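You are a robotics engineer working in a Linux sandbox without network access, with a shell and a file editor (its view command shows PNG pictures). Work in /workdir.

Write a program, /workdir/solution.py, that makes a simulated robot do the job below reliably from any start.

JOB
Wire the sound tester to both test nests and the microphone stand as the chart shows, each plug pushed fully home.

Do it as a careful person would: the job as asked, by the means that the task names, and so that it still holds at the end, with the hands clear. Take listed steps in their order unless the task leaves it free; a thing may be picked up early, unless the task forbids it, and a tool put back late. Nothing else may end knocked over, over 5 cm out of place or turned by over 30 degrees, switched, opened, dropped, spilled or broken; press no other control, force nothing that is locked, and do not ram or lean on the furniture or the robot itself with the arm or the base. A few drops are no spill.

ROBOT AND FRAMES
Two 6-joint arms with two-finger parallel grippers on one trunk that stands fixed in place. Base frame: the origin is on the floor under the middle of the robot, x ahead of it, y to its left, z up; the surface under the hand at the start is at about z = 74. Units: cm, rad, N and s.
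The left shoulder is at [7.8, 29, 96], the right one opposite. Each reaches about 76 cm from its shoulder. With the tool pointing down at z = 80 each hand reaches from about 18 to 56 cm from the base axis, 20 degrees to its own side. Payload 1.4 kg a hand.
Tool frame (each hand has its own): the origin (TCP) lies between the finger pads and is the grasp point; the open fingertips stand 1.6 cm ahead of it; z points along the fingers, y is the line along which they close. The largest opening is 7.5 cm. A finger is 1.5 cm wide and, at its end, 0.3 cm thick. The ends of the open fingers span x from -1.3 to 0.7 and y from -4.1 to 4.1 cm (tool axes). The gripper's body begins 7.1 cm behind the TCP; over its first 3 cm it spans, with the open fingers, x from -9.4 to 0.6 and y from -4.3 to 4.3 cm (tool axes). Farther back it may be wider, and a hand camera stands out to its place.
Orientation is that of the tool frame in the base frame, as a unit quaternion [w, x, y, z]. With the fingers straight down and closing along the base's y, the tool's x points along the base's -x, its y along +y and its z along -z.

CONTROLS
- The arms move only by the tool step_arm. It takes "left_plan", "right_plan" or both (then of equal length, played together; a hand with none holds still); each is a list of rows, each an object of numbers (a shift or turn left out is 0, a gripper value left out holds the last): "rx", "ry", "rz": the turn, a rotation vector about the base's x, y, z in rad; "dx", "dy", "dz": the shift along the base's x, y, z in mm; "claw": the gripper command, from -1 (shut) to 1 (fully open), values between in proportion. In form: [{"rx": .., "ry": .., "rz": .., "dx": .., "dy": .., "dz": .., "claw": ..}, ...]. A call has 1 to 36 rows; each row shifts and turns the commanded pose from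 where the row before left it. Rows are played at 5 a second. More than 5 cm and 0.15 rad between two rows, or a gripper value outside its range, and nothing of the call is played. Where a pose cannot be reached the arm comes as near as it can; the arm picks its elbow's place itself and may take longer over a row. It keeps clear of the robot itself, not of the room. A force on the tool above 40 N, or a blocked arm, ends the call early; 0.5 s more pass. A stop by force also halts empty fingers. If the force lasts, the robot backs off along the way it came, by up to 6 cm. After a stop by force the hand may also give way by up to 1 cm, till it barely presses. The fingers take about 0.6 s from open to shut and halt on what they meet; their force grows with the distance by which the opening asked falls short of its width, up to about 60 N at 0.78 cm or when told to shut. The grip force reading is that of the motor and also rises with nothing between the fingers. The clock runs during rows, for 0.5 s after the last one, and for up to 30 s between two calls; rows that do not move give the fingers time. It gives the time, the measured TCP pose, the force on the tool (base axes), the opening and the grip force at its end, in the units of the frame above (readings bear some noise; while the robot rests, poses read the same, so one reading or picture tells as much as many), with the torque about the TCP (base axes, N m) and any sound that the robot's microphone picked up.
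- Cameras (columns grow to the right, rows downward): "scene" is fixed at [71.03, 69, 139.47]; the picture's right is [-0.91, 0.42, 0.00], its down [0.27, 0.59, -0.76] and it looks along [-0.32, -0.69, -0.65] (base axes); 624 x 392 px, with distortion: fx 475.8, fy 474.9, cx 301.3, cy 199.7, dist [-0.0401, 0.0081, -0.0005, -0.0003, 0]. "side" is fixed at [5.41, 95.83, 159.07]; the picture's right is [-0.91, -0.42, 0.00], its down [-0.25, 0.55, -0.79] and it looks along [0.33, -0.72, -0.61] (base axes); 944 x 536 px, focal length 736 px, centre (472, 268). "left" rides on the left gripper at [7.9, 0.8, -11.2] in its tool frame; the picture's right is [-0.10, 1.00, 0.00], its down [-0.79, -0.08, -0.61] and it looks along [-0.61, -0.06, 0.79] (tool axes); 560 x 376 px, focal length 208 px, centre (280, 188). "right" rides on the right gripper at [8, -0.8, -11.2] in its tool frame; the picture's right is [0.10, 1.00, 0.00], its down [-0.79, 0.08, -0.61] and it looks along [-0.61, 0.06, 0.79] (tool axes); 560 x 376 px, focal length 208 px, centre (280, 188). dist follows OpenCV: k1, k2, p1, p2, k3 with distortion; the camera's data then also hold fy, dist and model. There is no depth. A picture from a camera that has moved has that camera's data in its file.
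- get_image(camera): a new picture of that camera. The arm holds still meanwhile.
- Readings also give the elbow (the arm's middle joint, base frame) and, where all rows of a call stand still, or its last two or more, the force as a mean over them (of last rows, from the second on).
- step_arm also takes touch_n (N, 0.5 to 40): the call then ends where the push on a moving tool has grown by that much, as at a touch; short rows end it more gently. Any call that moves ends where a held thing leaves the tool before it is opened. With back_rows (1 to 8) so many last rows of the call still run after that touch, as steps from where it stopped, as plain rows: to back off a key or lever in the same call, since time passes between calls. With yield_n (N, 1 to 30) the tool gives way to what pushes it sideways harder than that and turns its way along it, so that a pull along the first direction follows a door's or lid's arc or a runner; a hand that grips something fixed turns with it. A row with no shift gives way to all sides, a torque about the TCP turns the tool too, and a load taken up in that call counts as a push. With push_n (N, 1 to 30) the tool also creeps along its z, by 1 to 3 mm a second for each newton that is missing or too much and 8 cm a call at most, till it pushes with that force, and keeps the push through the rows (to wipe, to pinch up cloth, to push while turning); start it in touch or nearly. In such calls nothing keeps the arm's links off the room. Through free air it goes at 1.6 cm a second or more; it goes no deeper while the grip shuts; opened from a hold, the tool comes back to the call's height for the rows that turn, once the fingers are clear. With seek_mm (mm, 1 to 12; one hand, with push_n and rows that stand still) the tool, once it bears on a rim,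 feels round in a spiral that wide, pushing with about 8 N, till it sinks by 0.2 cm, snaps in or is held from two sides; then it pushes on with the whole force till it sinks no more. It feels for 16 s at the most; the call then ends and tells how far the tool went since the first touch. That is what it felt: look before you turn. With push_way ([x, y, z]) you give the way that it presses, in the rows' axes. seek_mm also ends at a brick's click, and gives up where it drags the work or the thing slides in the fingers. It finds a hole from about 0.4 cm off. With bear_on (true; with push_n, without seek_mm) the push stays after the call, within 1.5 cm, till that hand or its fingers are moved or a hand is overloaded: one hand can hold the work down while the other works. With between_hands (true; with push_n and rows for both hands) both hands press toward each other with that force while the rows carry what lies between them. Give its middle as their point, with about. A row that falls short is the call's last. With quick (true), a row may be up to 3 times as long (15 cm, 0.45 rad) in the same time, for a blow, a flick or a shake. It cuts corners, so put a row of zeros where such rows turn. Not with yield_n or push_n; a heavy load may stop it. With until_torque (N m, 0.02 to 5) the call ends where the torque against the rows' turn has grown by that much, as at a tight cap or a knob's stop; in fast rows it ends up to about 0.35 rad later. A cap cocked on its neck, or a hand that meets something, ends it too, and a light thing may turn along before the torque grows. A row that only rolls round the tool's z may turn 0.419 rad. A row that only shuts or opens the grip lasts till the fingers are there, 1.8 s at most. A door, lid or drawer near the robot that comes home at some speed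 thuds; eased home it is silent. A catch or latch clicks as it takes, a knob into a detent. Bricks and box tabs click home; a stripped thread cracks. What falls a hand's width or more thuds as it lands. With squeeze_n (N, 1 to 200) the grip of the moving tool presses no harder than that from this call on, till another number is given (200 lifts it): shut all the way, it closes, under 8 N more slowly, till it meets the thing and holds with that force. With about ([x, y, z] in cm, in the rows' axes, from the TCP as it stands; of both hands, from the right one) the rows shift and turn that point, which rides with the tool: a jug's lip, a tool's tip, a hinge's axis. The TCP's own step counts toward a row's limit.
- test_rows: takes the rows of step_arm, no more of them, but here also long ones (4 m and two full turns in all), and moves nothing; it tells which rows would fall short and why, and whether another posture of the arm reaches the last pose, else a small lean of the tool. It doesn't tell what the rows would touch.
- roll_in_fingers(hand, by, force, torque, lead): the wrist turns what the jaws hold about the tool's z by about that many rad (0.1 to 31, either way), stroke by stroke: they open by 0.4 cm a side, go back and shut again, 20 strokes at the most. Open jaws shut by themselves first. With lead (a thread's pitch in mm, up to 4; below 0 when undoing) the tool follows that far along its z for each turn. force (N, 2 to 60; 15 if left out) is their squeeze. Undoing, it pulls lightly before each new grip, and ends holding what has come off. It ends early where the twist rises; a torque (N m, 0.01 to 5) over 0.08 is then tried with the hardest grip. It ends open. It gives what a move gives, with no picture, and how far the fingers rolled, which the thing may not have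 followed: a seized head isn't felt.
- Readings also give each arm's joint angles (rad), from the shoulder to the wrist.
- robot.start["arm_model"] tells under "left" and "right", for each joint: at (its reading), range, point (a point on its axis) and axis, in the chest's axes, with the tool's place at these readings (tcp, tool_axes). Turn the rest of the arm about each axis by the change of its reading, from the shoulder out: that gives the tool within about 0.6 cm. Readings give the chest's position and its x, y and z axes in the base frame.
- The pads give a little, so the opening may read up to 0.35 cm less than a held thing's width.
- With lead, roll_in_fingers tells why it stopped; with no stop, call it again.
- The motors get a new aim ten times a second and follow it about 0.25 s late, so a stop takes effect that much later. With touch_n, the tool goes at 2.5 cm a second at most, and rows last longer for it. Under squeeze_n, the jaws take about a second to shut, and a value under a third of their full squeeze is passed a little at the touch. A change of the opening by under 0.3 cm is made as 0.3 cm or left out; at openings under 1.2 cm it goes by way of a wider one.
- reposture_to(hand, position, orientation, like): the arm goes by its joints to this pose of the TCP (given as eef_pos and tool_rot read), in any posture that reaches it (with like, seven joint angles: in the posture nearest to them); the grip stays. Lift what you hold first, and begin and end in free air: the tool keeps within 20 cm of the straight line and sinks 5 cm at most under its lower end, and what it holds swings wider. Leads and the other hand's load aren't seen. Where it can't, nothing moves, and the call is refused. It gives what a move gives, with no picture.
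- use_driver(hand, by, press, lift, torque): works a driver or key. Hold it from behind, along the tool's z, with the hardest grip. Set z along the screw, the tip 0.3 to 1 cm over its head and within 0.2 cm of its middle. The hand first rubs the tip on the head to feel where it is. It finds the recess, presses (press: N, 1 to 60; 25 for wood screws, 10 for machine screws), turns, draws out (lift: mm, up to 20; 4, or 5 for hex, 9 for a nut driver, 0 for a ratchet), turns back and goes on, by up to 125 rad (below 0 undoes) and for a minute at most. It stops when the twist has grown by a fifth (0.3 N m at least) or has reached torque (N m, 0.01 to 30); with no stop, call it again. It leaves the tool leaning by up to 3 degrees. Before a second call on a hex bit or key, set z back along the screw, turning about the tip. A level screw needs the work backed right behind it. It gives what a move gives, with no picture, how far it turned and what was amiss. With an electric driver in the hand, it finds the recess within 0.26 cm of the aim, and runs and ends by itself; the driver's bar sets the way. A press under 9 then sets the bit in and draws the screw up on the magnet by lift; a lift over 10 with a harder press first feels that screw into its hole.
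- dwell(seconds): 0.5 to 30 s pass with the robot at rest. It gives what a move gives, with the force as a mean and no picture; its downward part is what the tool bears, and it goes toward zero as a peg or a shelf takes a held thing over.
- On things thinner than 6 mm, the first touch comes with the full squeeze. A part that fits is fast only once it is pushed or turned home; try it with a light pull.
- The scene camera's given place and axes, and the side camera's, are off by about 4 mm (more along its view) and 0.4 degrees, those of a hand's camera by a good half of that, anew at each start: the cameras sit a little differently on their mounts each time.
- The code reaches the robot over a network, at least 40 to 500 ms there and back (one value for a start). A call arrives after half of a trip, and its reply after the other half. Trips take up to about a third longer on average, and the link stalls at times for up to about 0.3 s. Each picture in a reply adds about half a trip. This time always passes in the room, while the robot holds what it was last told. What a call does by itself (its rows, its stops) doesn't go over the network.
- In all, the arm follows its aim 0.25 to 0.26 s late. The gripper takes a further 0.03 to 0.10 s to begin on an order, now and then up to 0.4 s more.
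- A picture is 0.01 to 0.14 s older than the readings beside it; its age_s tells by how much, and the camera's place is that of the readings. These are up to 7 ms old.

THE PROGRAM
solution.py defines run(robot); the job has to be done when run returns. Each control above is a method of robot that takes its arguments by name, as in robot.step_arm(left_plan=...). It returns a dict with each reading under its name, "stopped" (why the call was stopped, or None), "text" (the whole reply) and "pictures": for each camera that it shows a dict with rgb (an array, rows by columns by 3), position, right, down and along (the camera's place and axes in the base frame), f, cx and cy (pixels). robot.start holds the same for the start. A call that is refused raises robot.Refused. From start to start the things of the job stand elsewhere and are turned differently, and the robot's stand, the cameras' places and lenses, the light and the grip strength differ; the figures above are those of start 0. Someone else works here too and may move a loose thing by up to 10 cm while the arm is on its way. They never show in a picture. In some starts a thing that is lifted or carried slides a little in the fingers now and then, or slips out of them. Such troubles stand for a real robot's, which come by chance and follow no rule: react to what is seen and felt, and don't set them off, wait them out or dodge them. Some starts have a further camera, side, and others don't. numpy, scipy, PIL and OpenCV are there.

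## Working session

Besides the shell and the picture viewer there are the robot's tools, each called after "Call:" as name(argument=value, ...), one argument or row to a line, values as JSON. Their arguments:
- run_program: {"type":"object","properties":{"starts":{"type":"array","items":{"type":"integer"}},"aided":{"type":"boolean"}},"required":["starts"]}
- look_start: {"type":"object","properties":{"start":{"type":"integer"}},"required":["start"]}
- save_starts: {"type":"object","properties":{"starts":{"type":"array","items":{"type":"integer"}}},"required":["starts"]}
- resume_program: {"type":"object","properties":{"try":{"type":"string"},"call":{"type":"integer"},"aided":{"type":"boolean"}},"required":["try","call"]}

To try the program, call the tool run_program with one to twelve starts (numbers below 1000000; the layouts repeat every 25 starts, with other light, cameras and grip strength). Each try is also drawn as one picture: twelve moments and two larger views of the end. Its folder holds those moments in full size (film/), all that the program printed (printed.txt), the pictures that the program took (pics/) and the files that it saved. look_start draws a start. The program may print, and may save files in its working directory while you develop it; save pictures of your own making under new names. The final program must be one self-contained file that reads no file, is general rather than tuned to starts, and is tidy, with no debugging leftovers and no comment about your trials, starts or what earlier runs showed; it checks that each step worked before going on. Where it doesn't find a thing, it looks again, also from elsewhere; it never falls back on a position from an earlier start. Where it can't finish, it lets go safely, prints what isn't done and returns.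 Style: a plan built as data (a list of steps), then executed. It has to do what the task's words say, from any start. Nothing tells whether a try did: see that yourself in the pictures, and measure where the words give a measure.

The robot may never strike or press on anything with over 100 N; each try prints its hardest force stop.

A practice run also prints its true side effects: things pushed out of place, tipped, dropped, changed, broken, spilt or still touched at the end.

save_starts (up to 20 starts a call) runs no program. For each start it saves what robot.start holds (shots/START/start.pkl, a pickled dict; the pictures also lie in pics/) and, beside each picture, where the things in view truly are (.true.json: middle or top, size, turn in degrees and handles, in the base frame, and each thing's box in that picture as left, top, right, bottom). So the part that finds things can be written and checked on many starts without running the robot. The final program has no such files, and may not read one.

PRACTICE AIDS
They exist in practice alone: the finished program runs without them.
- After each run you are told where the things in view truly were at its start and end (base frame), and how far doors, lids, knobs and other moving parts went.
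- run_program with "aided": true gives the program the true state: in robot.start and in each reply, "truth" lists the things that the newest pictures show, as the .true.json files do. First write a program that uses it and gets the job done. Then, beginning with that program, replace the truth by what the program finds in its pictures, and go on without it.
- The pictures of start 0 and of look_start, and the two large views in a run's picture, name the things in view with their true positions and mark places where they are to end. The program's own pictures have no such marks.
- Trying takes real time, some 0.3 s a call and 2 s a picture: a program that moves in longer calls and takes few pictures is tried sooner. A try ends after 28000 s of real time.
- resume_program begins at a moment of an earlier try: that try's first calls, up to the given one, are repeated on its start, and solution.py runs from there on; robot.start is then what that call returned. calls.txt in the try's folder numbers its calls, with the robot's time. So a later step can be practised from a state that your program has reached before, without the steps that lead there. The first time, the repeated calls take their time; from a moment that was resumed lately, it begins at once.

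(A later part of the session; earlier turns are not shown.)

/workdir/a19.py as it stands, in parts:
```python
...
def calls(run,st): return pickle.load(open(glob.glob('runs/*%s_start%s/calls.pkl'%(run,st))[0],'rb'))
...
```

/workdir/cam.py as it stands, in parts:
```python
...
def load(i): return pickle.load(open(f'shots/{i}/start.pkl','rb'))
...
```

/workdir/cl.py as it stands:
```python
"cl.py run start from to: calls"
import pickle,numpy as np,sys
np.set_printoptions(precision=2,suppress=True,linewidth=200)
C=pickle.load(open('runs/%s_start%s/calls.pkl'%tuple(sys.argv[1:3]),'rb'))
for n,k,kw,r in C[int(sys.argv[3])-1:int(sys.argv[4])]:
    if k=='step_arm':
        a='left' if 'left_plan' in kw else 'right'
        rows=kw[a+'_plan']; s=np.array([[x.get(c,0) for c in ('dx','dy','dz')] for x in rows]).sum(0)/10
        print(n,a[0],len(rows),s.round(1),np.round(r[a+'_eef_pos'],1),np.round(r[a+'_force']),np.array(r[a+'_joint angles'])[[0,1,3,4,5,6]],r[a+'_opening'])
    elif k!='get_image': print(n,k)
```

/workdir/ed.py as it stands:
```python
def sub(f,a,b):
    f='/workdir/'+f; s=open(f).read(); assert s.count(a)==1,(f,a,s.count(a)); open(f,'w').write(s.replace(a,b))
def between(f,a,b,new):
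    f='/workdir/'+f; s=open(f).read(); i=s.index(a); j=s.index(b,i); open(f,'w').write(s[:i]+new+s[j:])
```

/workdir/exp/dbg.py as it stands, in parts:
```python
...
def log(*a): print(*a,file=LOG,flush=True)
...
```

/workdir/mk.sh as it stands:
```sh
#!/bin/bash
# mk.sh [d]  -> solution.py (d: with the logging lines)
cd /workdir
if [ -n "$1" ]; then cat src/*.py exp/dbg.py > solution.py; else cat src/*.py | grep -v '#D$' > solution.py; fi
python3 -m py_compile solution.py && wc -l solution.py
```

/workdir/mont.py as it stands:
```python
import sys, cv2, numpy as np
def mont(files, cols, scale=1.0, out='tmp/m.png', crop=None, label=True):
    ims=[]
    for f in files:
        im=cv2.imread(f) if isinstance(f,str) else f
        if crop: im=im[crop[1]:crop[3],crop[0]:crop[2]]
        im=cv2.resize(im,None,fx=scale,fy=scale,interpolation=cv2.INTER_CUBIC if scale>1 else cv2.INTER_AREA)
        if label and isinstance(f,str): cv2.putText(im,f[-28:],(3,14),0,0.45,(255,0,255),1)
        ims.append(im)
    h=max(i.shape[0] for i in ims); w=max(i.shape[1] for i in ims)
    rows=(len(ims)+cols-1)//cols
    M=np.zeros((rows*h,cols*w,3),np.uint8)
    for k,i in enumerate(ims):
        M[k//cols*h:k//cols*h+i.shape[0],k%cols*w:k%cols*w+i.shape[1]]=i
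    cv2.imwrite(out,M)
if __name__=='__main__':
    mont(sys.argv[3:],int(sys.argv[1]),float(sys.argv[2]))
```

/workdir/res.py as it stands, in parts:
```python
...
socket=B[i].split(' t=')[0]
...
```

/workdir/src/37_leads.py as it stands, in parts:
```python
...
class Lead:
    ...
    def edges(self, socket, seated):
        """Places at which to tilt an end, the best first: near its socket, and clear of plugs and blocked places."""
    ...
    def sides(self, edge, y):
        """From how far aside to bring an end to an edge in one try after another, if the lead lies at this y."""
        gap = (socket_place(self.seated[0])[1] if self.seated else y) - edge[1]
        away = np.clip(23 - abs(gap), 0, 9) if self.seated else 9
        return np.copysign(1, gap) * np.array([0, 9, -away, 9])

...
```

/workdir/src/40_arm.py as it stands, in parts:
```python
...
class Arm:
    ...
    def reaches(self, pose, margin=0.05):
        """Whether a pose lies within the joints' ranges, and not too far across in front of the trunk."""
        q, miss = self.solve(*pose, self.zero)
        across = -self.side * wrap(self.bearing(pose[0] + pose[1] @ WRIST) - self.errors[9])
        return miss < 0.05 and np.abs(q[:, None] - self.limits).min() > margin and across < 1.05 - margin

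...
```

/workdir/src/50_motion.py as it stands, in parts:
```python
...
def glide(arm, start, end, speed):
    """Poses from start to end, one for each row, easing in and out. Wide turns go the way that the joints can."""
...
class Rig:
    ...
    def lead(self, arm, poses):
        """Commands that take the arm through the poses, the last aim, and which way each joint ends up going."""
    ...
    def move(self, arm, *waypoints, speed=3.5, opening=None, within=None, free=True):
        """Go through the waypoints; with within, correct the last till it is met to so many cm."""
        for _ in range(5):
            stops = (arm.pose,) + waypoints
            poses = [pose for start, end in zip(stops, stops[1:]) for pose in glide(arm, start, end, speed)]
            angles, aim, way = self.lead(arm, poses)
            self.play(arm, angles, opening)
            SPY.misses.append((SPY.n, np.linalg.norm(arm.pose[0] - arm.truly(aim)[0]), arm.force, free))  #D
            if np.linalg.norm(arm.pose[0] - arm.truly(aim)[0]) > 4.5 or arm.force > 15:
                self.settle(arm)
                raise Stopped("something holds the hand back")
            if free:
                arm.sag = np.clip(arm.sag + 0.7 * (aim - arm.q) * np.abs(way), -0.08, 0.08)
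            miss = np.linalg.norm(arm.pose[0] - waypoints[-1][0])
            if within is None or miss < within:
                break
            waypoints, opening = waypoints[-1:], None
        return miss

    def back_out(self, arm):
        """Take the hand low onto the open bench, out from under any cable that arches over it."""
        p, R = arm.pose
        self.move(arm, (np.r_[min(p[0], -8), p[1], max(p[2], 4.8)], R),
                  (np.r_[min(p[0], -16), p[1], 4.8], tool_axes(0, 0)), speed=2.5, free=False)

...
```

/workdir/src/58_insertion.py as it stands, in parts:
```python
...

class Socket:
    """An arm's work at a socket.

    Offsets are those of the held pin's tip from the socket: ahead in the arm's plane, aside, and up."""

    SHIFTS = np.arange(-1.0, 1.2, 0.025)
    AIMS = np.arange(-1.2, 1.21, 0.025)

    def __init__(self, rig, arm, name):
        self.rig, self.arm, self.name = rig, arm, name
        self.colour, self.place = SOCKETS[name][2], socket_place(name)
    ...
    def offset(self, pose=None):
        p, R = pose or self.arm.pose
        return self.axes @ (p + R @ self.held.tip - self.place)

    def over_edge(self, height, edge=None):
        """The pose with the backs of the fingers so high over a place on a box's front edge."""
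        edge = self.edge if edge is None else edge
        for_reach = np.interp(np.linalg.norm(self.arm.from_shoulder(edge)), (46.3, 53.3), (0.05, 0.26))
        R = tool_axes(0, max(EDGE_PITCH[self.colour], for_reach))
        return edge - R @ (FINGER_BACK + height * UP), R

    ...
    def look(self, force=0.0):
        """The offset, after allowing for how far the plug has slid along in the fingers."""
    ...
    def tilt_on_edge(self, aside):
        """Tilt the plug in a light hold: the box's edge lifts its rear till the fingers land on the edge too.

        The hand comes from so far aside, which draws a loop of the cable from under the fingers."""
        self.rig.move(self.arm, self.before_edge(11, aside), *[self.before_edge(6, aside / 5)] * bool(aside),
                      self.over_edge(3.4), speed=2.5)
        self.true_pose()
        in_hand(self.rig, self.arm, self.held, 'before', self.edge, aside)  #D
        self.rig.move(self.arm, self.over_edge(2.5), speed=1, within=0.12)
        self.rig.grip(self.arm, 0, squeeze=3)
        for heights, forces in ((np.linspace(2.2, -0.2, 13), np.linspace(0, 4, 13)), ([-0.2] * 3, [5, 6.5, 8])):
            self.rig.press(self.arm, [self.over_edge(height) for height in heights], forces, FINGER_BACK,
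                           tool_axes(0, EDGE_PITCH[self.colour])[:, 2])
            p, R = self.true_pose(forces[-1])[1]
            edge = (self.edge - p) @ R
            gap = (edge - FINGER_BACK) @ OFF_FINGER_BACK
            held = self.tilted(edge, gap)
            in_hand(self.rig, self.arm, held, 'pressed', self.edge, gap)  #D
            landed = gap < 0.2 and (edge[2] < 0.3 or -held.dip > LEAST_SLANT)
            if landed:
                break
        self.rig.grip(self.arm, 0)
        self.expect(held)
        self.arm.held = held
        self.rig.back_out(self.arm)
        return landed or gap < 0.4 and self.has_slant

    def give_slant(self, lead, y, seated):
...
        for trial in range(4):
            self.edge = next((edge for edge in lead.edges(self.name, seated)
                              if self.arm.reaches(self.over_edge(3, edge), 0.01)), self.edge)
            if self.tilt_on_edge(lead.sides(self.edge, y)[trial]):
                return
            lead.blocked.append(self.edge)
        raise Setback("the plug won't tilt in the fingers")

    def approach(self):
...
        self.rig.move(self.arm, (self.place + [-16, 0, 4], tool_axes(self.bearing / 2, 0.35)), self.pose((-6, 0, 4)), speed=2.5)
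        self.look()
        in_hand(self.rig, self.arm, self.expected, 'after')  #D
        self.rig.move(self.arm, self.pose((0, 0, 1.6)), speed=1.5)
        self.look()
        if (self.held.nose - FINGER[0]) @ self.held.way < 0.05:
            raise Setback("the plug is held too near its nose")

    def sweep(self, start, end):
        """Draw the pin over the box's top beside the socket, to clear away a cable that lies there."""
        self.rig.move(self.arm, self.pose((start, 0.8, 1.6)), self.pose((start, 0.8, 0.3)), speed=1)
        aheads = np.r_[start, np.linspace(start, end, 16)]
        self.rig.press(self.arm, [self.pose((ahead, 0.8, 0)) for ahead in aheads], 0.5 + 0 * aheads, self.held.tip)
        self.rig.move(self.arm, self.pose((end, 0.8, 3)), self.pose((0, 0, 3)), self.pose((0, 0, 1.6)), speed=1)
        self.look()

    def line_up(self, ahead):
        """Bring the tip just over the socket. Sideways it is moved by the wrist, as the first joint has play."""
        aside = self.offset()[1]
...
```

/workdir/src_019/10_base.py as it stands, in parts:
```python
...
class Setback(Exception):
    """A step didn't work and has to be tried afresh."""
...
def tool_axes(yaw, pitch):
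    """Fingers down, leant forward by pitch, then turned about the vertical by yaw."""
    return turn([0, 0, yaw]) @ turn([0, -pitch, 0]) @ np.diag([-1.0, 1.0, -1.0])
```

Call:
resume_program(
  try="019_start116",
  call=136,
  aided=true,
)

```text
start 116: the program ran to its end; ended at 449 s after 108 calls; force stops 0; side effects: none; picture: runs/020_start116/film.png
truly, at the start (base frame, cm): red lead middle [43.6, 33.9, 74.2]; red plug middle [32.7, 36.3, 74.6], turned -75.0 degrees; red plug middle [34.1, 31.3, 74.6], turned -75.0 degrees; white lead middle [45.4, 21.7, 74.3]; white plug middle [35.8, 22.7, 74.6], turned -82.0 degrees; white plug middle [36.5, 17.6, 74.6], turned -82.0 degrees; white lead middle [36.6, 10.1, 74.3]; white plug middle [25.5, 12.8, 74.6], turned -91.0 degrees; white plug middle [25.5, 7.7, 74.6], turned -91.0 degrees; red lead middle [39.4, -6.2, 74.3]; red plug middle [31.3, 0.8, 74.6], turned -117.0 degrees; red plug middle [29.0, -3.8, 74.6], turned -117.0 degrees; yellow lead middle [47.3, -12.9, 74.4]; yellow plug middle [40.9, -16.1, 74.7], turned -95.0 degrees; yellow plug middle [40.4, -21.2, 74.7], turned -95.0 degrees; test speaker middle [63.8, 38.0, 80.6], turned -90.0 degrees
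truly, at the end (base frame, cm): red lead middle [43.6, 33.9, 74.2]; red plug middle [32.7, 36.3, 74.6], turned -75.0 degrees; red plug middle [34.1, 31.3, 74.6], turned -75.0 degrees; white lead middle [45.4, 21.7, 74.3]; white plug middle [35.8, 22.7, 74.6], turned -82.0 degrees; white plug middle [36.5, 17.6, 74.6], turned -82.0 degrees; white lead middle [36.6, 10.1, 74.3]; white plug middle [25.5, 12.8, 74.6], turned -91.0 degrees; white plug middle [25.5, 7.7, 74.6], turned -91.0 degrees; red lead middle [41.0, -3.9, 76.2]; red plug middle [53.1, 1.7, 74.6], turned 116.0 degrees; red plug middle [32.7, -6.3, 74.6], turned 143.0 degrees; yellow lead middle [52.9, -4.8, 88.5]; yellow plug middle [53.0, 7.0, 79.3], turned -87.0 degrees; yellow plug middle [53.0, -18.2, 78.7], turned -85.0 degrees; test speaker middle [63.8, -6.0, 80.6], turned -90.0 degrees
red lead: the plug doesn't snap in
Not done: j
```

```bash
cd /workdir && cut -c1-190 runs/020_start116/out.txt | tail -n +2 | head -60; python3 -c "
import pickle
print([(n,round(float(m),1),int(f)) for n,m,f,_ in pickle.load(open('runs/020_start116/misses.pkl','rb'))])"
```

```text
  survey 2 [np.float64(0.86), np.float64(0.85)] #18 r (-25,-19,-27)1.0 (-23,-15,-27)1.0 | r (-22,20,13)1.0 (-20,15,14)1.0 | w (-29,-8,0)0.9 (-29,-3,0)0.9 | w (-18,1,7)0.9 (-18,7,7)0.9
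== nest 2 POWER t=291 crowd [0. 0.]
   inspect [np.float64(0.82), np.float64(0.72)] [False, True] #23 r(-25.4,-19.2,-27)1.01 err [-0.02 -0.08  0.  ] 0 tilt 90 est 90.0
   roll right 0.0 False #23 r(-25.4,-19.2,-27)1.01 err [-0.02 -0.08  0.  ] 0 tilt 90 est 90.0
    above #25 r(-25.3,-19.1,-26)1.03 err [0.02 0.   0.  ] 0 tilt 90 est 90.0 crowd 0.00
    contact [-0.1  -0.1  -0.15] [1.5, -0.2, 9.3] rise 0.00 open 2.40
    shut 1.06
     before #33 q0.77 r beta -0.6 (0.1) mid [0.04 1.14] ([-0.08  1.02]) op 1.06 edge [-2.09  3.92] F [ 4. -4. -2.] gap 0.00
     pressed #41 q0.75 r beta 32.0 (30.2) mid [0.02 1.08] ([-0.08  0.86]) op 1.17 edge [-2.29 -0.18] F [ 6. -5. -7.] gap 0.12
      F 0 q0.66 seen [-6.14 -0.09  3.34] #45 sh 0.30 e17 op 1.10 rd [-6.14 -0.09  3.34] F [-0.  0.  2.] rot [0.1 1.1 0.1] | true-est [0.17 0.01 0.06] tilt 2
     after #45 q0.66 r beta 30.2 (30.2) mid [0.04 1.13] ([-0.08  0.86]) op 1.10
      F 0 q0.71 seen [-0.3  -0.12  1.28] #47 sh 0.30 e16 op 1.10 rd [-0.3  -0.12  1.28] F [-4.  0.  1.] rot [-0.3  0.3  0. ] | true-est [ 0.1  -0.01  0.02] tilt 2
      F 0 q0.69 seen [ 0.06 -0.13  0.88] #49 sh 0.30 e16 op 1.10 rd [ 0.06 -0.13  0.88] F [-4.  0.  1.] rot [-0.2 -0.1  0. ] | true-est [ 0.2  -0.03  0.12] tilt 3
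      F 0 q0.69 seen [0.22 0.04 1.02] #51 sh 0.30 e17 op 1.10 rd [0.22 0.04 1.02] F [-0.  1.  1.] rot [-0.1 -0.3  0.1] | true-est [ 0.16 -0.02  0.08] tilt 3
     peck -0.00 from [0.15 0.01 0.43]
      F 6 q0.60 seen [ 0.04  0.06 -0.17] #54 sh 0.30 e17 op 1.10 rd [-0.12  0.03 -0.38] F [-1. -1.  7.] rot [-0.3 -0.6  0.1] | true-est [ 0.12 -0.03  0.17] tilt 3
      F10 q0.38 seen [-0.25 -0.03 -0.27] #56 sh 0.30 e17 op 1.10 rd [-0.25 -0.03 -0.52] F [-4.  0. 12.] rot [-0.1  0.5 -0. ] | true-est [0.37 0.07 0.52] tilt 3
      F 0 q0.68 seen [-0.19  0.04  0.5 ] #60 sh 0.30 e16 op 1.10 rd [-0.19  0.04  0.5 ] F [-1.  1. -1.] rot [-0.1  0.5  0. ] | true-est [ 0.17 -0.04  0.1 ] tilt 2
     peck 0.05 from [0.06 0.02 0.38]
      F 6 q0.60 seen [ 0.07  0.04 -0.16] #63 sh 0.30 e16 op 1.10 rd [-0.1   0.06 -0.41] F [-7. -0.  9.] rot [-0.3  0.  -0. ] | true-est [ 0.15 -0.06  0.16] tilt 2
      F10 q0.41 seen [-0.22  0.03 -0.33] #65 sh 0.30 e16 op 1.10 rd [-0.22  0.03 -0.58] F [-6. -0. 12.] rot [0.1 1.2 0.1] | true-est [ 0.39 -0.03  0.58] tilt 2
      F 0 q0.67 seen [0.06 0.02 0.71] #69 sh 0.30 e15 op 1.10 rd [0.06 0.02 0.71] F [ 1. -1. -0.] rot [-0.   0.3 -0.1] | true-est [ 0.15 -0.03  0.09] tilt 1
     peck 0.07 from [ 0.21 -0.05  0.35]
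      F 6 q0.52 seen [ 0.01 -0.07 -0.24] #72 sh 0.30 e15 op 1.10 rd [ 0.01 -0.07 -0.39] F [-1.  1.  8.] rot [-0.1  0.5 -0. ] | true-est [0.28 0.   0.39] tilt 1
      F10 q0.41 seen [-0.09 -0.08 -0.27] #74 sh 0.30 e15 op 1.10 rd [-0.09 -0.08 -0.52] F [-4.  1. 11.] rot [-0.   0.8 -0. ] | true-est [0.36 0.02 0.52] tilt 1
      F 0 q0.65 seen [0.1  0.03 0.46] #78 sh 0.30 e15 op 1.08 rd [0.1  0.03 0.46] F [ 3. -0. -1.] rot [-0.1  0.7  0. ] | true-est [ 0.09 -0.05  0.04] tilt 0
     peck 0.12 from [0.32 0.07 0.67]
      F 6 q0.59 seen [-0.14  0.03 -0.55] #81 sh 0.30 e15 op 1.08 rd [-0.32  0.09 -0.83] F [-0. -0.  7.] rot [-0.3  0.1 -0. ] | true-est [ 0.14 -0.05  0.15] tilt 0
      push 9 [-0.42  0.16 -0.98] [-3.  0. 13.]
      push 12 [-0.57  0.07 -1.29] [-6.  0. 17.]
      push 12 [-0.51  0.09 -1.26] [-8.  1. 19.]
      push 15 [-0.59  0.07 -1.38] [-5. -0. 15.]
      push 18 [-0.64  0.08 -1.51] [-7.  1. 19.]
      push 21 [-0.66  0.05 -1.58] [-9.  1. 23.]
      push 24 [-0.67  0.06 -1.62] [-10.   2.  24.]
      push 27 [-0.75  0.07 -1.88] [-12.   1.  26.]
      push 30 [-0.66  0.09 -2.23] [-12.   1.  25.]
     snapped False 30
      push -6 [ 0.21  0.   -0.59] [-4. -0. -5.]
      push -9 [ 0.28 -0.03 -0.44] [-3.  1. -9.]
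      push -12 [ 0.37  0.02 -0.31] [ -3.  -1. -12.]
      push -15 [ 0.44 -0.03 -0.17] [ -3.   1. -16.]
      push -18 [4.94 0.13 9.03] [-5.  1. -9.]
   SETBACK the plug doesn't snap in
END t=449 [(('tester POWER 2', 'nest 2 POWER'), 0), (('tester POWER 1', 'nest 1 POWER'), 0), (('tester AUDIO 2', 'nest 2 AUDIO'), 0), (('tester AUDIO 1', 'nest 1 AUDIO'), 0)]
r[-20.3  20.3   0.6] t90 r[-18.9  15.3   0.6] t90 w[-17.2   6.7   0.6] t90 w[-16.5   1.6   0.6] t90 w[-27.5  -3.2   0.6] t90 w[-27.5  -8.3   0.6] t90 r[  0.1 -14.3   0.6] t90 r[-20.3 -22.3  
[(7, 0.4, 2), (8, 0.3, 2), (11, 0.2, 3), (14, 0.3, 3), (15, 0.2, 5), (17, 0.1, 4), (19, 0.3, 2), (20, 0.5, 6), (22, 0.2, 4), (24, 0.2, 1), (26, 0.3, 1), (27, 0.1, 0), (31, 0.7, 2), (32, 0.4, 5), (34, 0.3, 5), (35, 0.3, 2), (36, 0.3, 4), (37, 0.2, 2), (38, 0.1, 1), (43, 0.1, 5), (44, 0.3, 1), (46, 0.4, 3), (48, 0.0, 4), (50, 0.3, 1), (52, 0.2, 1), (58, 0.8, 3), (59, 0.3, 2), (61, 0.1, 3), (67, 0.7, 2), (68, 0.2, 1), (70, 0.2, 1), (76, 0.8, 2), (77, 0.4, 3), (79, 0.5, 2), (97, 0.7, 2), (99, 0.9, 2), (100, 0.2, 5), (101, 0.2, 1), (104, 0.3, 1), (106, 0.1, 1)]
```

```bash
cd /workdir && ls runs/020_start116/pics | grep png | tr '\n' ' '; head -3 runs/020_start116/calls.txt; python3 - <<'E'
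from mont import *
import glob
F=sorted(glob.glob('runs/020_start116/pics/*right.png'))
mont([F[-16],F[-15],F[-14],F[-13],F[-9],F[-1]],3,1.1)
E
```

```text
169_left.png 170_right.png 171_scene.png 176_left.png 177_left.png 180_right.png 181_right.png 184_right.png 186_left.png 190_right.png 192_right.png 194_right.png 203_right.png 211_right.png 216_right.png 218_right.png 220_right.png 222_right.png 225_right.png 228_right.png 232_right.png 235_right.png 237_right.png 241_right.png 245_right.png 247_right.png 251_right.png 254_right.png 284_scene.png 1 9.2 s step_arm
2 12.3 s step_arm
3 12.4 s get_image
```

View /workdir/tmp/m.png

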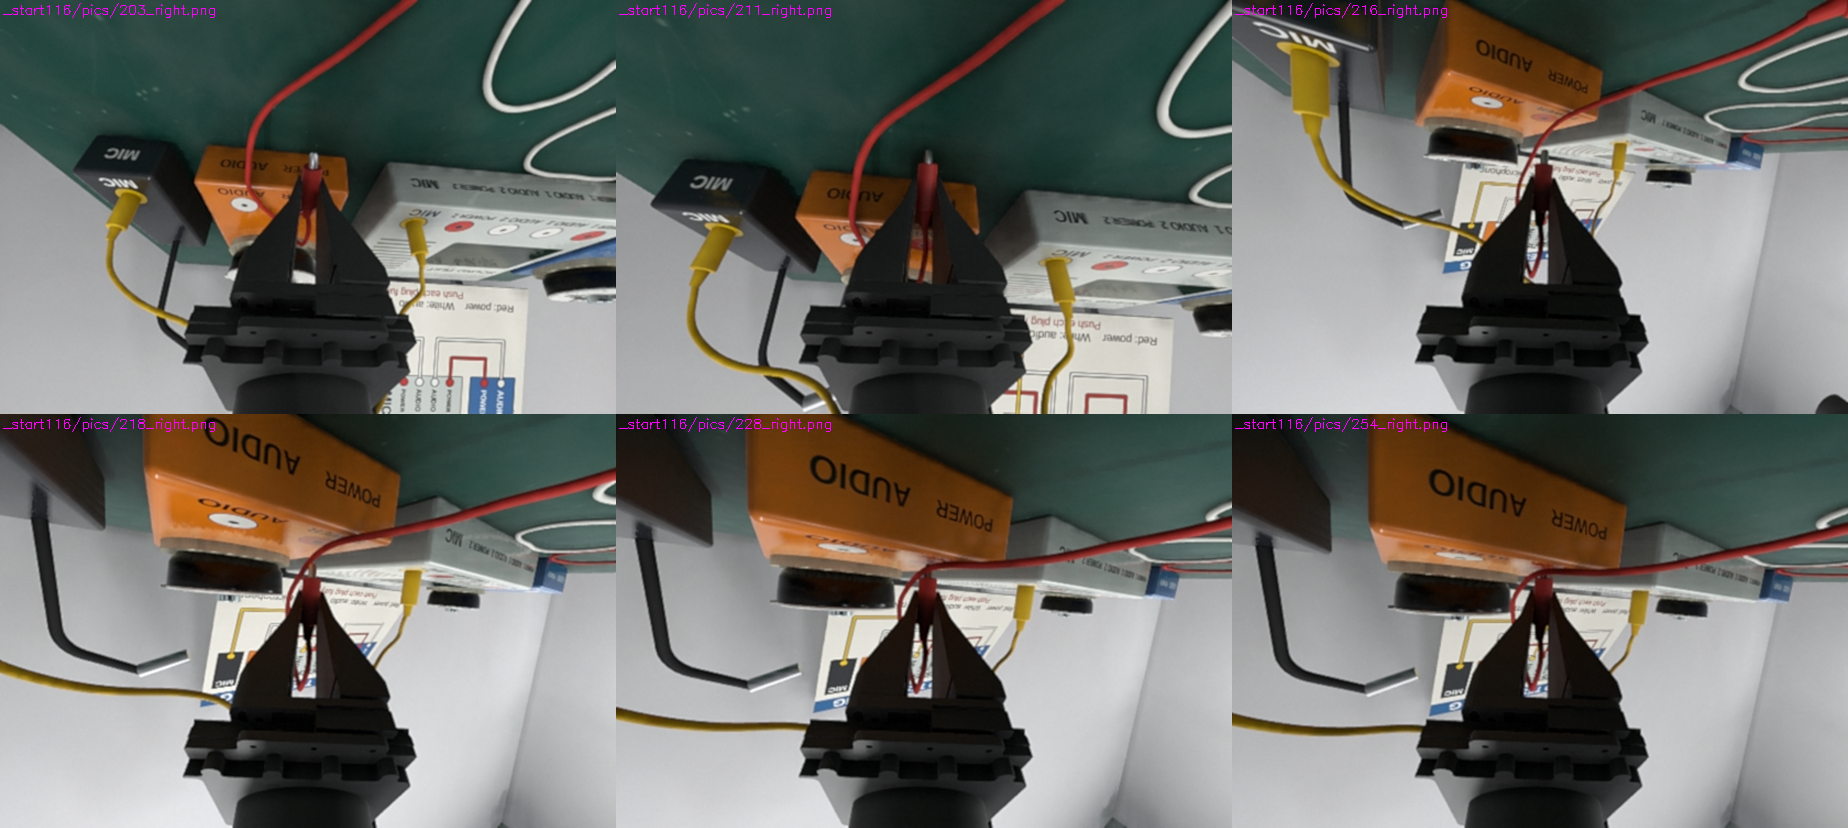

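```bash
cd /workdir && python3 - <<'E'
import pickle,numpy as np
K=pickle.load(open('runs/020_start116/keep.pkl','rb'))
for k in K:
    if k['n'] in (25,33,41,45,47,81): print(k['n'],[(np.array(t['centre'])-k['o']).round(1).tolist() for t in k['truth'] if t['name']=='red plug' and t['centre'][1]<15])
E
python3 cl.py 020 116 91 102 | cut -c1-150; python3 mont.py 3 1 $(ls runs/020_start116/film/*.png | tail -3)
```

```text
25 [[-21.7, -15.2, 0.6], [-24.0, -19.8, 0.6]]
33 [[-20.8, -13.1, 0.6], [-6.0, -19.3, 6.0]]
41 [[-20.8, -13.2, 0.6], [-4.7, -19.8, 2.2]]
45 [[-16.6, -14.7, 1.0], [-5.1, -22.4, 10.1]]
47 [[-16.4, -14.2, 0.9], [-0.1, -19.6, 8.0]]
81 [[-15.9, -14.0, 0.9], [0.0, -19.4, 6.3]]
95 r 5 [0.7 0.2 3.3] [53.  -3.3 81.1] [ -3.  -1. -16.] [ 0.52  0.7   1.99 -0.62  1.57  0.03] 1.08
96 r 16 [0.6 0.  3.4] [56.2 -1.4 90. ] [-5. -1. -9.] [ 0.52  0.62  1.96 -0.76  1.57  0.04] 1.08
97 r 14 [ -5.7  -3.2 -14.8] [52.3 -3.5 83.7] [-0. -0. -3.] [ 0.52  0.61  1.98 -0.48  1.57  0.02] 1.08
98 reposture_to
99 r 6 [-0.5  0.2  1.9] [52.  -3.6 85.3] [-0. -1. -3.] [ 0.52  0.56  1.98 -0.41  1.56  0.02] 1.08
100 r 18 [-15.3  -0.3  -8.7] [37.4 -3.8 79. ] [-4. -4.  0.] [0.63 0.83 1.42 0.89 1.58 0.67] 1.08
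101 r 10 [-5.8 -4.7 -1.7] [31.9 -8.  77.5] [1. 1. 1.] [0.61 0.61 1.9  0.64 1.58 0.9 ] 1.08
102 r 4 [-0.3  0.1 -0.9] [31.8 -8.  76.7] [0. 0. 1.] [0.61 0.63 1.9  0.62 1.58 0.89] 1.08
103 r 4 [0. 0. 0.] [31.8 -8.  76.7] [-1. -0.  1.] [0.61 0.63 1.9  0.62 1.58 0.89] 2.38
104 r 7 [0.7 0.5 8.6] [31.6 -8.3 83.6] [-0.  1. -2.] [0.6  0.49 1.81 0.87 1.58 0.89] 2.38
105 r 4 [0. 0. 0.] [31.6 -8.3 83.6] [ 1.  1. -1.] [0.61 0.49 1.81 0.87 1.58 0.89] 2.38
106 r 3 [-0.4 -0.4 -1. ] [31.6 -8.2 83.5] [ 0.  0. -1.] [0.61 0.49 1.81 0.86 1.58 0.89] 2.38
```

View /workdir/tmp/m.png

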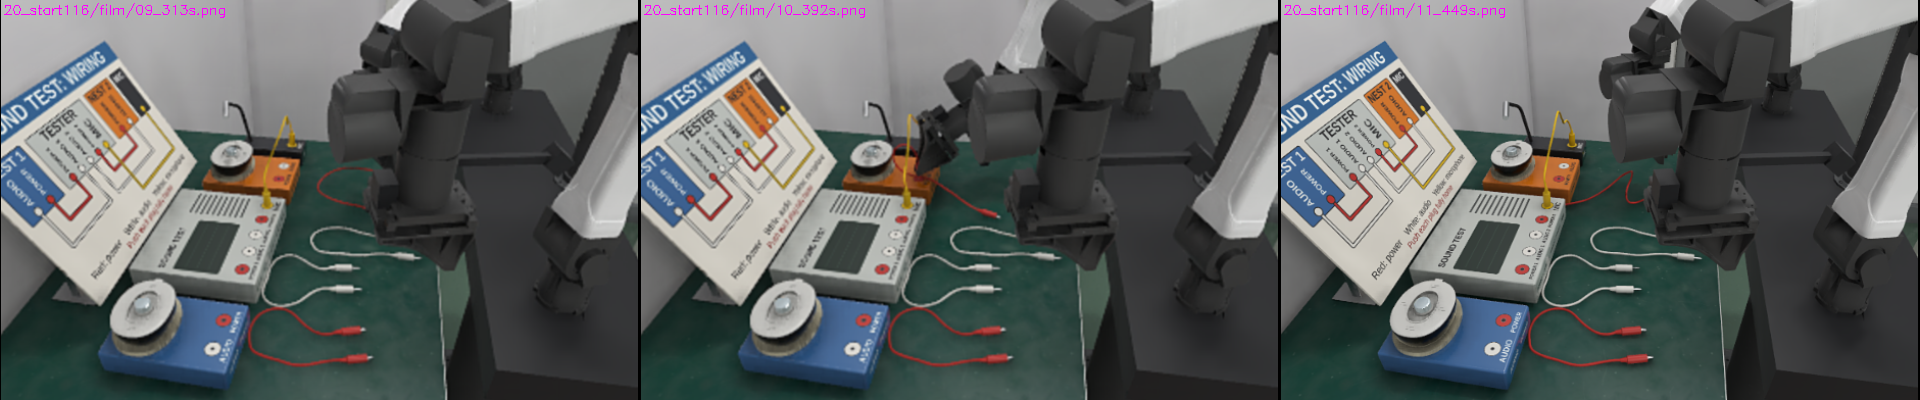

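```bash
cd /workdir && python3 - <<'E'
from ed import *
f='src/58_insertion.py'
sub(f,"""        self.rig.back_out(self.arm)
        return landed""","""        return landed""")
between(f,"    def give_slant(","        self.look()\n        in_hand",'''    def give_slant(self, lead, y, seated):
        """Tilt the plug at one edge after another till it has its slant; the lead lies at this y."""
        for trial in range(4):
            self.edge = next((edge for edge in lead.edges(self.name, seated)
                              if self.arm.reaches(self.over_edge(3, edge), 0.01)), self.edge)
            tilted = self.tilt_on_edge(lead.sides(self.edge, y)[trial])
            if not (tilted and abs(self.edge - self.place)[1] < 1 and self.lift_off()):
                self.rig.back_out(self.arm)
            if tilted:
                return
            lead.blocked.append(self.edge)
        raise Setback("the plug won't tilt in the fingers")

    def lift_off(self):
        """Rise from the edge and lean the hand back in stages; False if a cable over the gripper holds it down."""
        try:
            self.rig.move(self.arm, self.over_edge(3.5), speed=1, free=False)
            for pose in glide(self.arm, self.arm.pose, self.pose(STANDBY), 2.5)[1:-2:2]:
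                self.rig.move(self.arm, pose, speed=2.5, free=False)
        except Stopped:
            log('   TEXT hooked')  #D
            return False
        return True

    def approach(self):
        """Bring the plug upright over the socket."""
        if np.linalg.norm((self.offset() - STANDBY)[:2]) > 6:
            self.rig.move(self.arm, (self.place + [-15, 0, 5], tool_axes(self.bearing / 2, 0.35)), speed=2.5)
        self.rig.move(self.arm, self.pose(STANDBY), speed=2.5)
''')
sub(f,"""

class Socket:""","""STANDBY = (-6, 0, 4)  # the offset at which a plug is turned upright


class Socket:""")
sub('src/50_motion.py',"> 4.5 or arm.force > 15","> 3 or arm.force > 15")
E
sed -n 1,16p src/58_insertion.py; python3 res.py 019 116 141 1
```

```text
# ---------------------------------------------------------------- plugging in

SLANT = np.radians(30)  # of a plug in the fingers: when it is upright, the hand and its camera then clear the bench
LEAST_SLANT = np.radians(25.5)
FINGER_BACK = np.array([-1.9, 0, 0.07])  # a point on the fingers' sloping back edge
OFF_FINGER_BACK = np.array([-0.749, 0, 0.663])
EDGE_PITCH = {"red": 0.38, "white": 0.3, "yellow": 0.05}  # of the hand, at which a slanted pin still clears the bench
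STANDBY = (-6, 0, 4)  # the offset at which a plug is turned upright


class Socket:
    """An arm's work at a socket.

    Offsets are those of the held pin's tip from the socket: ahead in the arm's plane, aside, and up."""
1747 solution.py
runs/019_start116 call 136 nest 2 POWER ['stand MIC', 'tester MIC'] [[(-25.0, -19.0, -26.0), (-23.0, -15.0, -27.0)], [(-22.0, 20.0, 14.0), (-20.0, 15.0, 16.0)], [(-29.0, -8.0, -1.0), (-29.0, -3.0, 0.0)], [(-18.0, 1.0, 8.0), (-18.0, 7.0, 8.0)]]
```

Call:
resume_program(
  try="019_start116",
  call=136,
  aided=true,
)

```text
start 116: the program ran to its end; ended at 378 s after 73 calls; force stops 0; side effects: none; picture: runs/021_start116/film.png
truly, at the start (base frame, cm): red lead middle [43.6, 33.9, 74.2]; red plug middle [32.7, 36.3, 74.6], turned -75.0 degrees; red plug middle [34.1, 31.3, 74.6], turned -75.0 degrees; white lead middle [45.4, 21.7, 74.3]; white plug middle [35.8, 22.7, 74.6], turned -82.0 degrees; white plug middle [36.5, 17.6, 74.6], turned -82.0 degrees; white lead middle [36.6, 10.1, 74.3]; white plug middle [25.5, 12.8, 74.6], turned -91.0 degrees; white plug middle [25.5, 7.7, 74.6], turned -91.0 degrees; red lead middle [39.4, -6.2, 74.3]; red plug middle [31.3, 0.8, 74.6], turned -117.0 degrees; red plug middle [29.0, -3.8, 74.6], turned -117.0 degrees; yellow lead middle [47.3, -12.9, 74.4]; yellow plug middle [40.9, -16.1, 74.7], turned -95.0 degrees; yellow plug middle [40.4, -21.2, 74.7], turned -95.0 degrees; test speaker middle [63.8, 38.0, 80.6], turned -90.0 degrees
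truly, at the end (base frame, cm): red lead middle [43.6, 33.9, 74.2]; red plug middle [32.7, 36.3, 74.6], turned -75.0 degrees; red plug middle [34.1, 31.3, 74.6], turned -75.0 degrees; white lead middle [45.4, 21.7, 74.3]; white plug middle [35.8, 22.7, 74.6], turned -82.0 degrees; white plug middle [36.5, 17.6, 74.6], turned -82.0 degrees; white lead middle [36.6, 10.1, 74.3]; white plug middle [25.5, 12.8, 74.6], turned -91.0 degrees; white plug middle [25.5, 7.7, 74.6], turned -91.0 degrees; red lead middle [50.5, -1.3, 80.9]; red plug middle [36.2, 2.0, 75.0], turned 95.0 degrees; red plug middle [52.9, -3.4, 79.7], turned -59.0 degrees; yellow lead middle [49.2, -4.9, 87.0]; yellow plug middle [53.0, 7.0, 79.3], turned -87.0 degrees; yellow plug middle [53.0, -18.2, 78.7], turned -85.0 degrees; test speaker middle [63.8, -6.0, 80.6], turned -90.0 degrees
Not done: j
```

```bash
cd /workdir && cut -c1-170 runs/021_start116/out.txt | tail -n +8 | grep -v "push" | head -24; python3 -c "
import pickle
print([(n,round(float(m),1),int(f)) for n,m,f,_ in pickle.load(open('runs/021_start116/misses.pkl','rb')) if n>36])"
```

```text
    shut 1.06
     before #33 q0.76 r beta 0.3 (-0.0) mid [0.04 1.07] ([-0.1   0.99]) op 1.06 edge [-2.04  3.95] F [ 4. -2. -1.] gap 0.00
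     pressed #41 q0.72 r beta 31.8 (29.9) mid [0.04 1.07] ([-0.1   0.84]) op 1.17 edge [-2.27 -0.18] F [ 6. -4. -7.] gap 0.11
   TEXT hooked
      F 0 q0.64 seen [-5.91 -0.36  3.82] #51 sh 0.33 e17 op 1.10 rd [-5.91 -0.36  3.82] F [0. 1. 2.] rot [-0.4  0.4 -0.1] | true-est [ 0.05 -0.01  0.08] tilt 1
     after #51 q0.64 r beta 29.9 (29.9) mid [0.09 1.01] ([-0.1   0.84]) op 1.10
      F 0 q0.71 seen [-0.07 -0.09  1.68] #53 sh 0.30 e14 op 1.10 rd [-0.07 -0.09  1.68] F [-3. -0.  0.] rot [-0.2 -0.  -0.1] | true-est [ 0.11 -0.05  0.02] tilt 2
      F 0 q0.69 seen [ 0.05 -0.07  0.99] #55 sh 0.30 e13 op 1.10 rd [ 0.05 -0.07  0.99] F [-1.  1.  2.] rot [-0.2 -0.3  0. ] | true-est [ 0.13 -0.04  0.01] tilt 2
      F 0 q0.71 seen [-0.03  0.12  0.9 ] #57 sh 0.33 e16 op 1.10 rd [-0.03  0.12  0.9 ] F [-3.  1. -0.] rot [ 0.1 -0.   0.1] | true-est [ 0.17 -0.08  0.1 ] tilt 2
      F 0 q0.71 seen [-0.03 -0.11  0.92] #59 sh 0.30 e13 op 1.10 rd [-0.03 -0.11  0.92] F [-2. -1.  1.] rot [-0.4 -0.  -0. ] | true-est [ 0.15 -0.09  0.08] tilt 2
      F 0 q0.69 seen [-0.12 -0.02  0.67] #61 sh 0.30 e12 op 1.10 rd [-0.12 -0.02  0.67] F [-2. -0.  2.] rot [-0.1  0.2 -0.2] | true-est [ 0.19 -0.03  0.03] tilt 1
     peck -0.00 from [-0.08  0.15  0.19]
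      F 6 q0.56 seen [-0.34  0.26 -0.46] #64 sh 0.30 e12 op 1.10 rd [-0.34  0.26 -0.61] F [-3. -1.  8.] rot [-0.1  1.   0.2] | true-est [ 0.3  -0.27  0.21] tilt 1
     TEXT 66 heard: snap
     snapped True 12
END t=378 [(('tester POWER 2', 'nest 2 POWER'), 1), (('tester POWER 1', 'nest 1 POWER'), 0), (('tester AUDIO 2', 'nest 2 AUDIO'), 0), (('tester AUDIO 1', 'nest 1 AUDIO'),
r[-20.3  20.3   0.6] t90 r[-18.9  15.3   0.6] t90 w[-17.2   6.7   0.6] t90 w[-16.5   1.6   0.6] t90 w[-27.5  -3.2   0.6] t90 w[-27.5  -8.3   0.6] t90 r[-16.8 -14.    1. ]
[(37, 0.2, 4), (38, 0.2, 2), (43, 1.1, 5), (44, 1.0, 4), (45, 2.9, 10), (46, 5.3, 30), (48, 0.2, 4), (49, 0.5, 4), (50, 0.4, 2), (52, 0.2, 3), (54, 0.3, 1), (56, 0.2, 2), (58, 0.1, 2), (60, 0.2, 2), (62, 0.2, 3), (71, 0.7, 3), (72, 0.5, 2)]
```

```bash
cd /workdir && sed -i 's/> 3 or arm.force > 15/> 2.5 or arm.force > 15/' src/50_motion.py && python3 res.py 019 102 599 2
```

```text
1747 solution.py
runs/019_start102 call 594 nest 1 AUDIO ['stand MIC', 'tester MIC', 'nest 2 POWER', 'tester POWER 2', 'nest 1 POWER', 'tester POWER 1', 'tester AUDIO 2', 'nest 2 AUDIO', 'tester AUDIO 1'] [[(-23.0, 2.0, -10.0)]]
```

Call:
resume_program(
  try="019_start102",
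  call=594,
  aided=true,
)

```text
start 102: the program ran to its end; ended at 1228 s after 138 calls; force stops 0; side effects: none; picture: runs/022_start102/film.png
truly, at the start (base frame, cm): red lead middle [40.2, 43.0, 74.3]; red plug middle [29.1, 41.4, 74.6], turned -68.0 degrees; red plug middle [31.0, 36.6, 74.6], turned -68.0 degrees; white lead middle [36.4, 23.3, 74.3]; white plug middle [25.5, 24.1, 74.6], turned -81.0 degrees; white plug middle [26.3, 19.0, 74.6], turned -81.0 degrees; white lead middle [41.0, 8.3, 74.3]; white plug middle [30.9, 13.5, 74.6], turned -104.0 degrees; white plug middle [29.6, 8.5, 74.6], turned -104.0 degrees; red lead middle [36.0, -3.4, 74.3]; red plug middle [26.5, 1.7, 74.6], turned -104.0 degrees; red plug middle [25.3, -3.3, 74.6], turned -104.0 degrees; yellow lead middle [47.6, -12.0, 74.3]; yellow plug middle [41.1, -10.5, 74.7], turned -105.0 degrees; yellow plug middle [39.7, -15.5, 74.7], turned -105.0 degrees; test speaker middle [63.8, 38.0, 80.6], turned -90.0 degrees
truly, at the end (base frame, cm): red lead middle [51.8, 33.0, 80.0]; red plug middle [53.0, 35.4, 79.7], turned -72.0 degrees; red plug middle [53.1, 25.0, 80.4], turned 40.0 degrees; white lead middle [53.7, 29.4, 84.8]; white plug middle [53.0, 20.5, 80.1], turned -114.0 degrees; white plug middle [53.0, 40.6, 79.5], turned 24.0 degrees; white lead middle [53.4, 3.9, 82.9]; white plug middle [53.0, 16.0, 80.1], turned -117.0 degrees; white plug middle [53.0, -8.6, 79.5], turned 2.0 degrees; red lead middle [54.9, 4.3, 89.8]; red plug middle [53.0, 11.5, 80.3], turned -159.0 degrees; red plug middle [53.0, -3.4, 79.7], turned -53.0 degrees; yellow lead middle [53.5, -7.1, 87.0]; yellow plug middle [53.0, 7.0, 79.3], turned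 -86.0 degrees; yellow plug middle [53.0, -18.2, 78.7], turned -84.0 degrees; test speaker middle [63.8, 38.0, 80.6], turned -90.0 degrees
Not done: j
```

```bash
cd /workdir && cut -c1-170 runs/022_start102/out.txt | grep -vE "push|F 0|F10" | head -40; python3 res.py 019 112 189 2
```

```text
['stopped', 'text', 'time', 'left_eef_pos', 'left_tool_rot', 'left_force', 'left_mean force', 'left_ft_torque', 'left_opening', 'left_finger_force', 'left_joint angles', 
  survey 1 [np.float64(0.86)] #14 w (-23,2,-11)1.0
== nest 1 AUDIO t=1038 crowd [0.01]
   inspect [np.float64(0.77), np.float64(0.78)] [True, True] #19 w(-22.6,1.9,-4)0.96 err [ 0.02  0.02 -0.02] 52 tilt 72 est 75.2
   roll left 0.0 False #19 w(-22.6,1.9,-4)0.96 err [ 0.02  0.02 -0.02] 52 tilt 72 est 75.2
    above #21 w(-22.6,2.0,-4)1.00 err [ 0.07  0.07 -0.02] 52 tilt 72 est 75.2 crowd 0.00
    contact [ 0.03  0.18 -0.13] [-0.3, 0.3, 5.2] rise 0.43 open 2.36
    shut 1.09
     before #28 q0.82 w beta 18.7 (15.8) mid [-0.11  0.83] ([-0.34  0.86]) op 1.09 edge [-1.88  3.7 ] F [ 4. -2. -2.] gap -0.00
     pressed #36 q0.74 w beta 18.3 (15.8) mid [-0.06  0.81] ([-0.34  0.84]) op 1.16 edge [-1.9   1.06] F [  5.  -1. -11.] gap 0.66
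     pressed #38 q0.76 w beta 18.1 (15.8) mid [-0.08  0.78] ([-0.34  0.84]) op 1.16 edge [-1.92  1.04] F [  2.  -2. -15.] gap 0.66
     before #42 q0.78 w beta 18.5 (15.8) mid [-0.11  0.77] ([-0.34  0.84]) op 1.09 edge [-1.71  3.81] F [ 4. -0. -1.] gap -9.00
     pressed #47 q0.77 w beta 18.0 (15.8) mid [-0.15  0.79] ([-0.34  0.84]) op 1.16 edge [-1.74  1.19] F [  6.   1. -15.] gap 0.62
     pressed #49 q0.77 w beta 18.1 (15.8) mid [-0.13  0.86] ([-0.34  0.84]) op 1.16 edge [-1.75  1.15] F [  1.   0. -17.] gap 0.60
     before #53 q0.72 w beta 18.1 (15.8) mid [-0.13  0.78] ([-0.34  0.84]) op 1.09 edge [-2.01  3.66] F [ 3.  1. -1.] gap 9.00
     pressed #61 q0.71 w beta 18.3 (22.4) mid [-0.12  0.82] ([-0.34  0.84]) op 1.16 edge [-1.36  1.02] F [  5.   2. -12.] gap 0.22
     pressed #63 q0.71 w beta 18.2 (22.8) mid [-0.13  0.8 ] ([-0.34  0.84]) op 1.16 edge [-1.36  1.  ] F [  0.   1. -16.] gap 0.21
     before #67 q0.76 w beta 18.0 (22.8) mid [-0.14  0.77] ([-0.34  0.84]) op 1.09 edge [-2.03  3.24] F [ 4. -2. -0.] gap -9.00
     pressed #74 q0.79 w beta 26.2 (32.1) mid [-0.05  0.74] ([-0.34  0.84]) op 1.16 edge [-2.53 -0.49] F [ 4. -0. -5.] gap 0.10
     after #79 q0.79 w beta 32.1 (32.1) mid [-0.07  0.82] ([-0.34  0.84]) op 1.09
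     peck -0.00 from [-0.11  0.02  0.25]
      F 6 q0.81 seen [-0.02  0.05 -0.  ] #86 sh 0.18 e15 op 1.08 rd [-0.1   0.07 -0.18] F [-4. -0. 10.] rot [ 0.1 -0.   0.3] | true-est [-0.18 -0.    0.  ] tilt 6
     peck 0.17 from [-0.02  0.01  0.17]
      F 6 q0.80 seen [0.17 0.05 0.  ] #93 sh 0.18 e16 op 1.08 rd [ 0.01  0.04 -0.21] F [-5. -0. 10.] rot [ 0.1  0.  -0.2] | true-est [-0.27 -0.02 -0.  ] tilt 6
     peck -0.23 from [-0.23 -0.01  0.27]
      F 6 q0.78 seen [-0.29 -0.08 -0.  ] #106 sh 0.18 e16 op 1.08 rd [-0.38 -0.15 -0.24] F [-3.  0. 10.] rot [0.6 0.1 0.2] | true-est [-0.25  0.02  0.  ] tilt 6
     peck -0.13 from [-0.27 -0.2   0.13]
      F 6 q0.81 seen [-0.15 -0.03 -0.01] #117 sh 0.18 e16 op 1.08 rd [-0.24 -0.17 -0.23] F [-5.  1. 11.] rot [ 0.3 -0.1  0.4] | true-est [-0.18 -0.08  0.01] tilt 6
     peck 0.32 from [ 0.36 -0.04  0.28]
      F 6 q0.78 seen [ 0.48  0.07 -0.37] #126 sh 0.18 e16 op 1.08 rd [ 0.35  0.11 -0.52] F [ 5. -0.  4.] rot [ 0.2 -0.3  0.4] | true-est [-0.15 -0.02 -0.03] tilt 6
     TEXT 131 heard: snap
     snapped True 15
END t=1228 []
r[ 0.  19.4  5.7] t1 r[0.1 9.  6.4] t2 w[0.  4.5 6.1] t0 w[ 0.  24.6  5.5] t1 w[0.  0.  6.1] t1 w[  0.  -24.6   5.5] t1 r[ 0.  -4.5  6.3] t1 r[  0.  -19.4   5.7] t1 y[ 0.
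1747 solution.py
runs/019_start112 call 183 nest 2 POWER ['stand MIC', 'tester MIC'] [[(-14.0, -12.0, -17.0), (-12.0, -14.0, 11.0)], [(-17.0, 20.0, -26.0), (-15.0, 25.0, -27.0)], [(-28.0, 4.0, 9.0), (-27.0, -1.0, 8.0)], [(-19.0, 9.0, -9.0), (-19.0, 4.0, -8.0)]]
```

```bash
cd /workdir && cat > rv.py <<'E'
"rv.py dir cols scale crop n,n,..: pictures of a resumed try by the program's own call numbers"
import sys,glob,pickle
from mont import *
d='runs/'+sys.argv[1]; F=sorted(glob.glob(d+'/pics/*.png'),key=lambda f:int(f.split('/')[-1].split('_')[0]))[3:]
N=[c[0] for c in pickle.load(open(d+'/calls.pkl','rb')) if c[1]=='get_image']; P=dict(zip(N,F))
mont([P[int(n)] for n in sys.argv[5].split(',')],int(sys.argv[2]),float(sys.argv[3]),crop=tuple(map(int,sys.argv[4].split(','))))
E
python3 rv.py 022_start102 4 2.6 190,80,370,240 28,42,53,67,38,49,63,74
```

```text
(no output)
```

View /workdir/tmp/m.png

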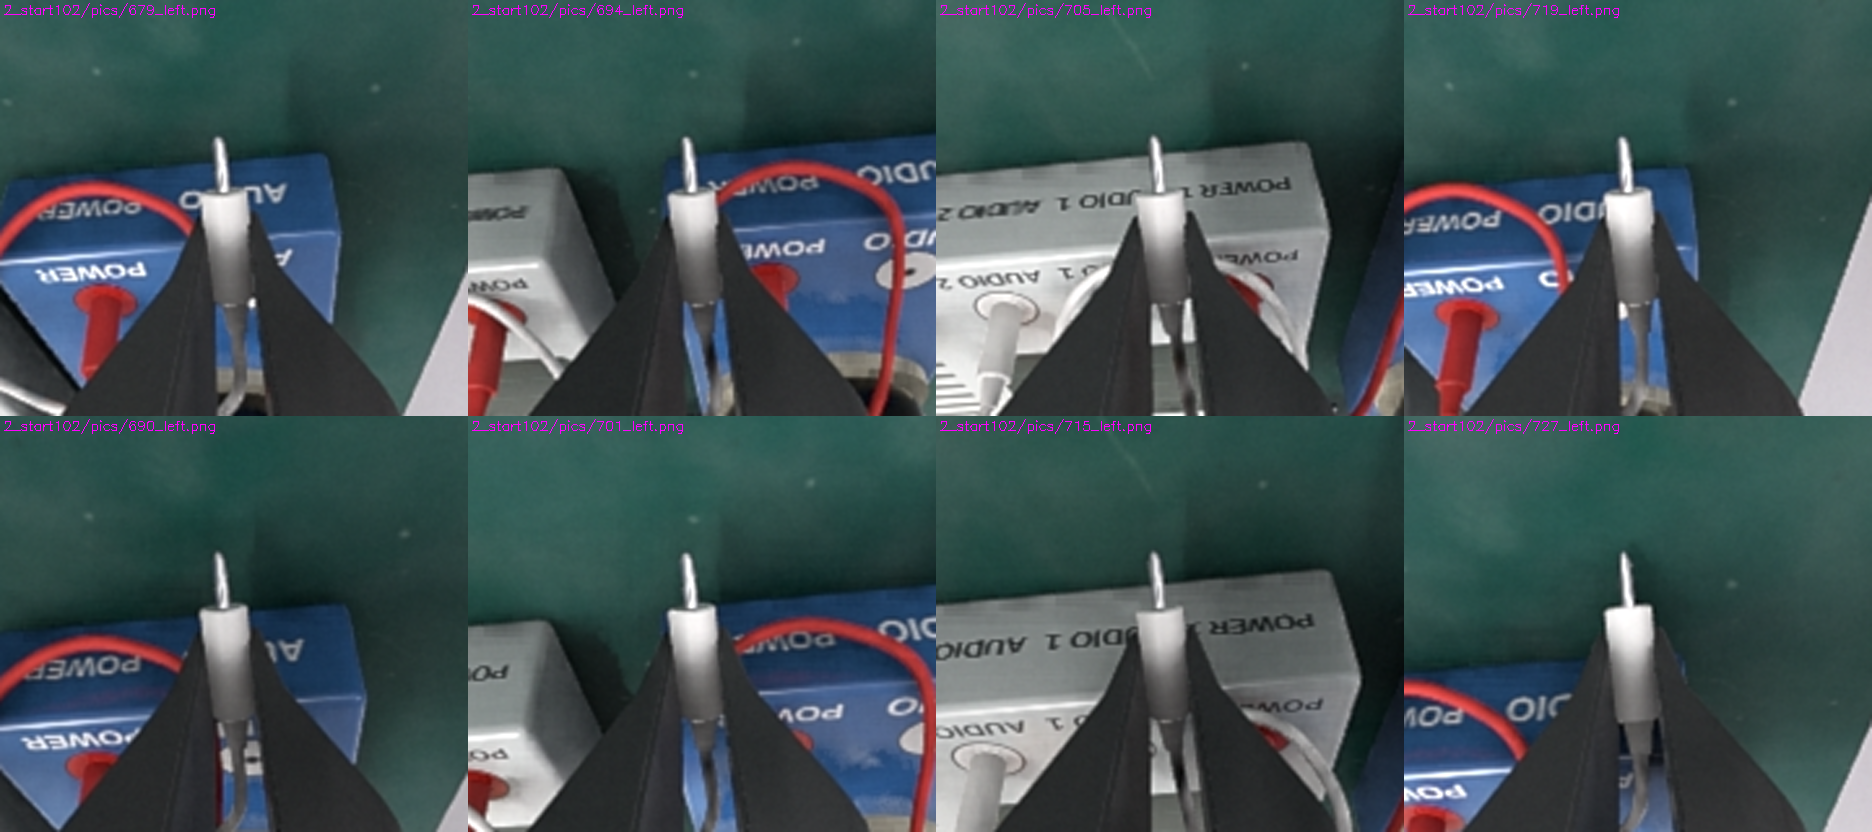

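```bash
cd /workdir && ./mk.sh d
```

```text
1747 solution.py
```

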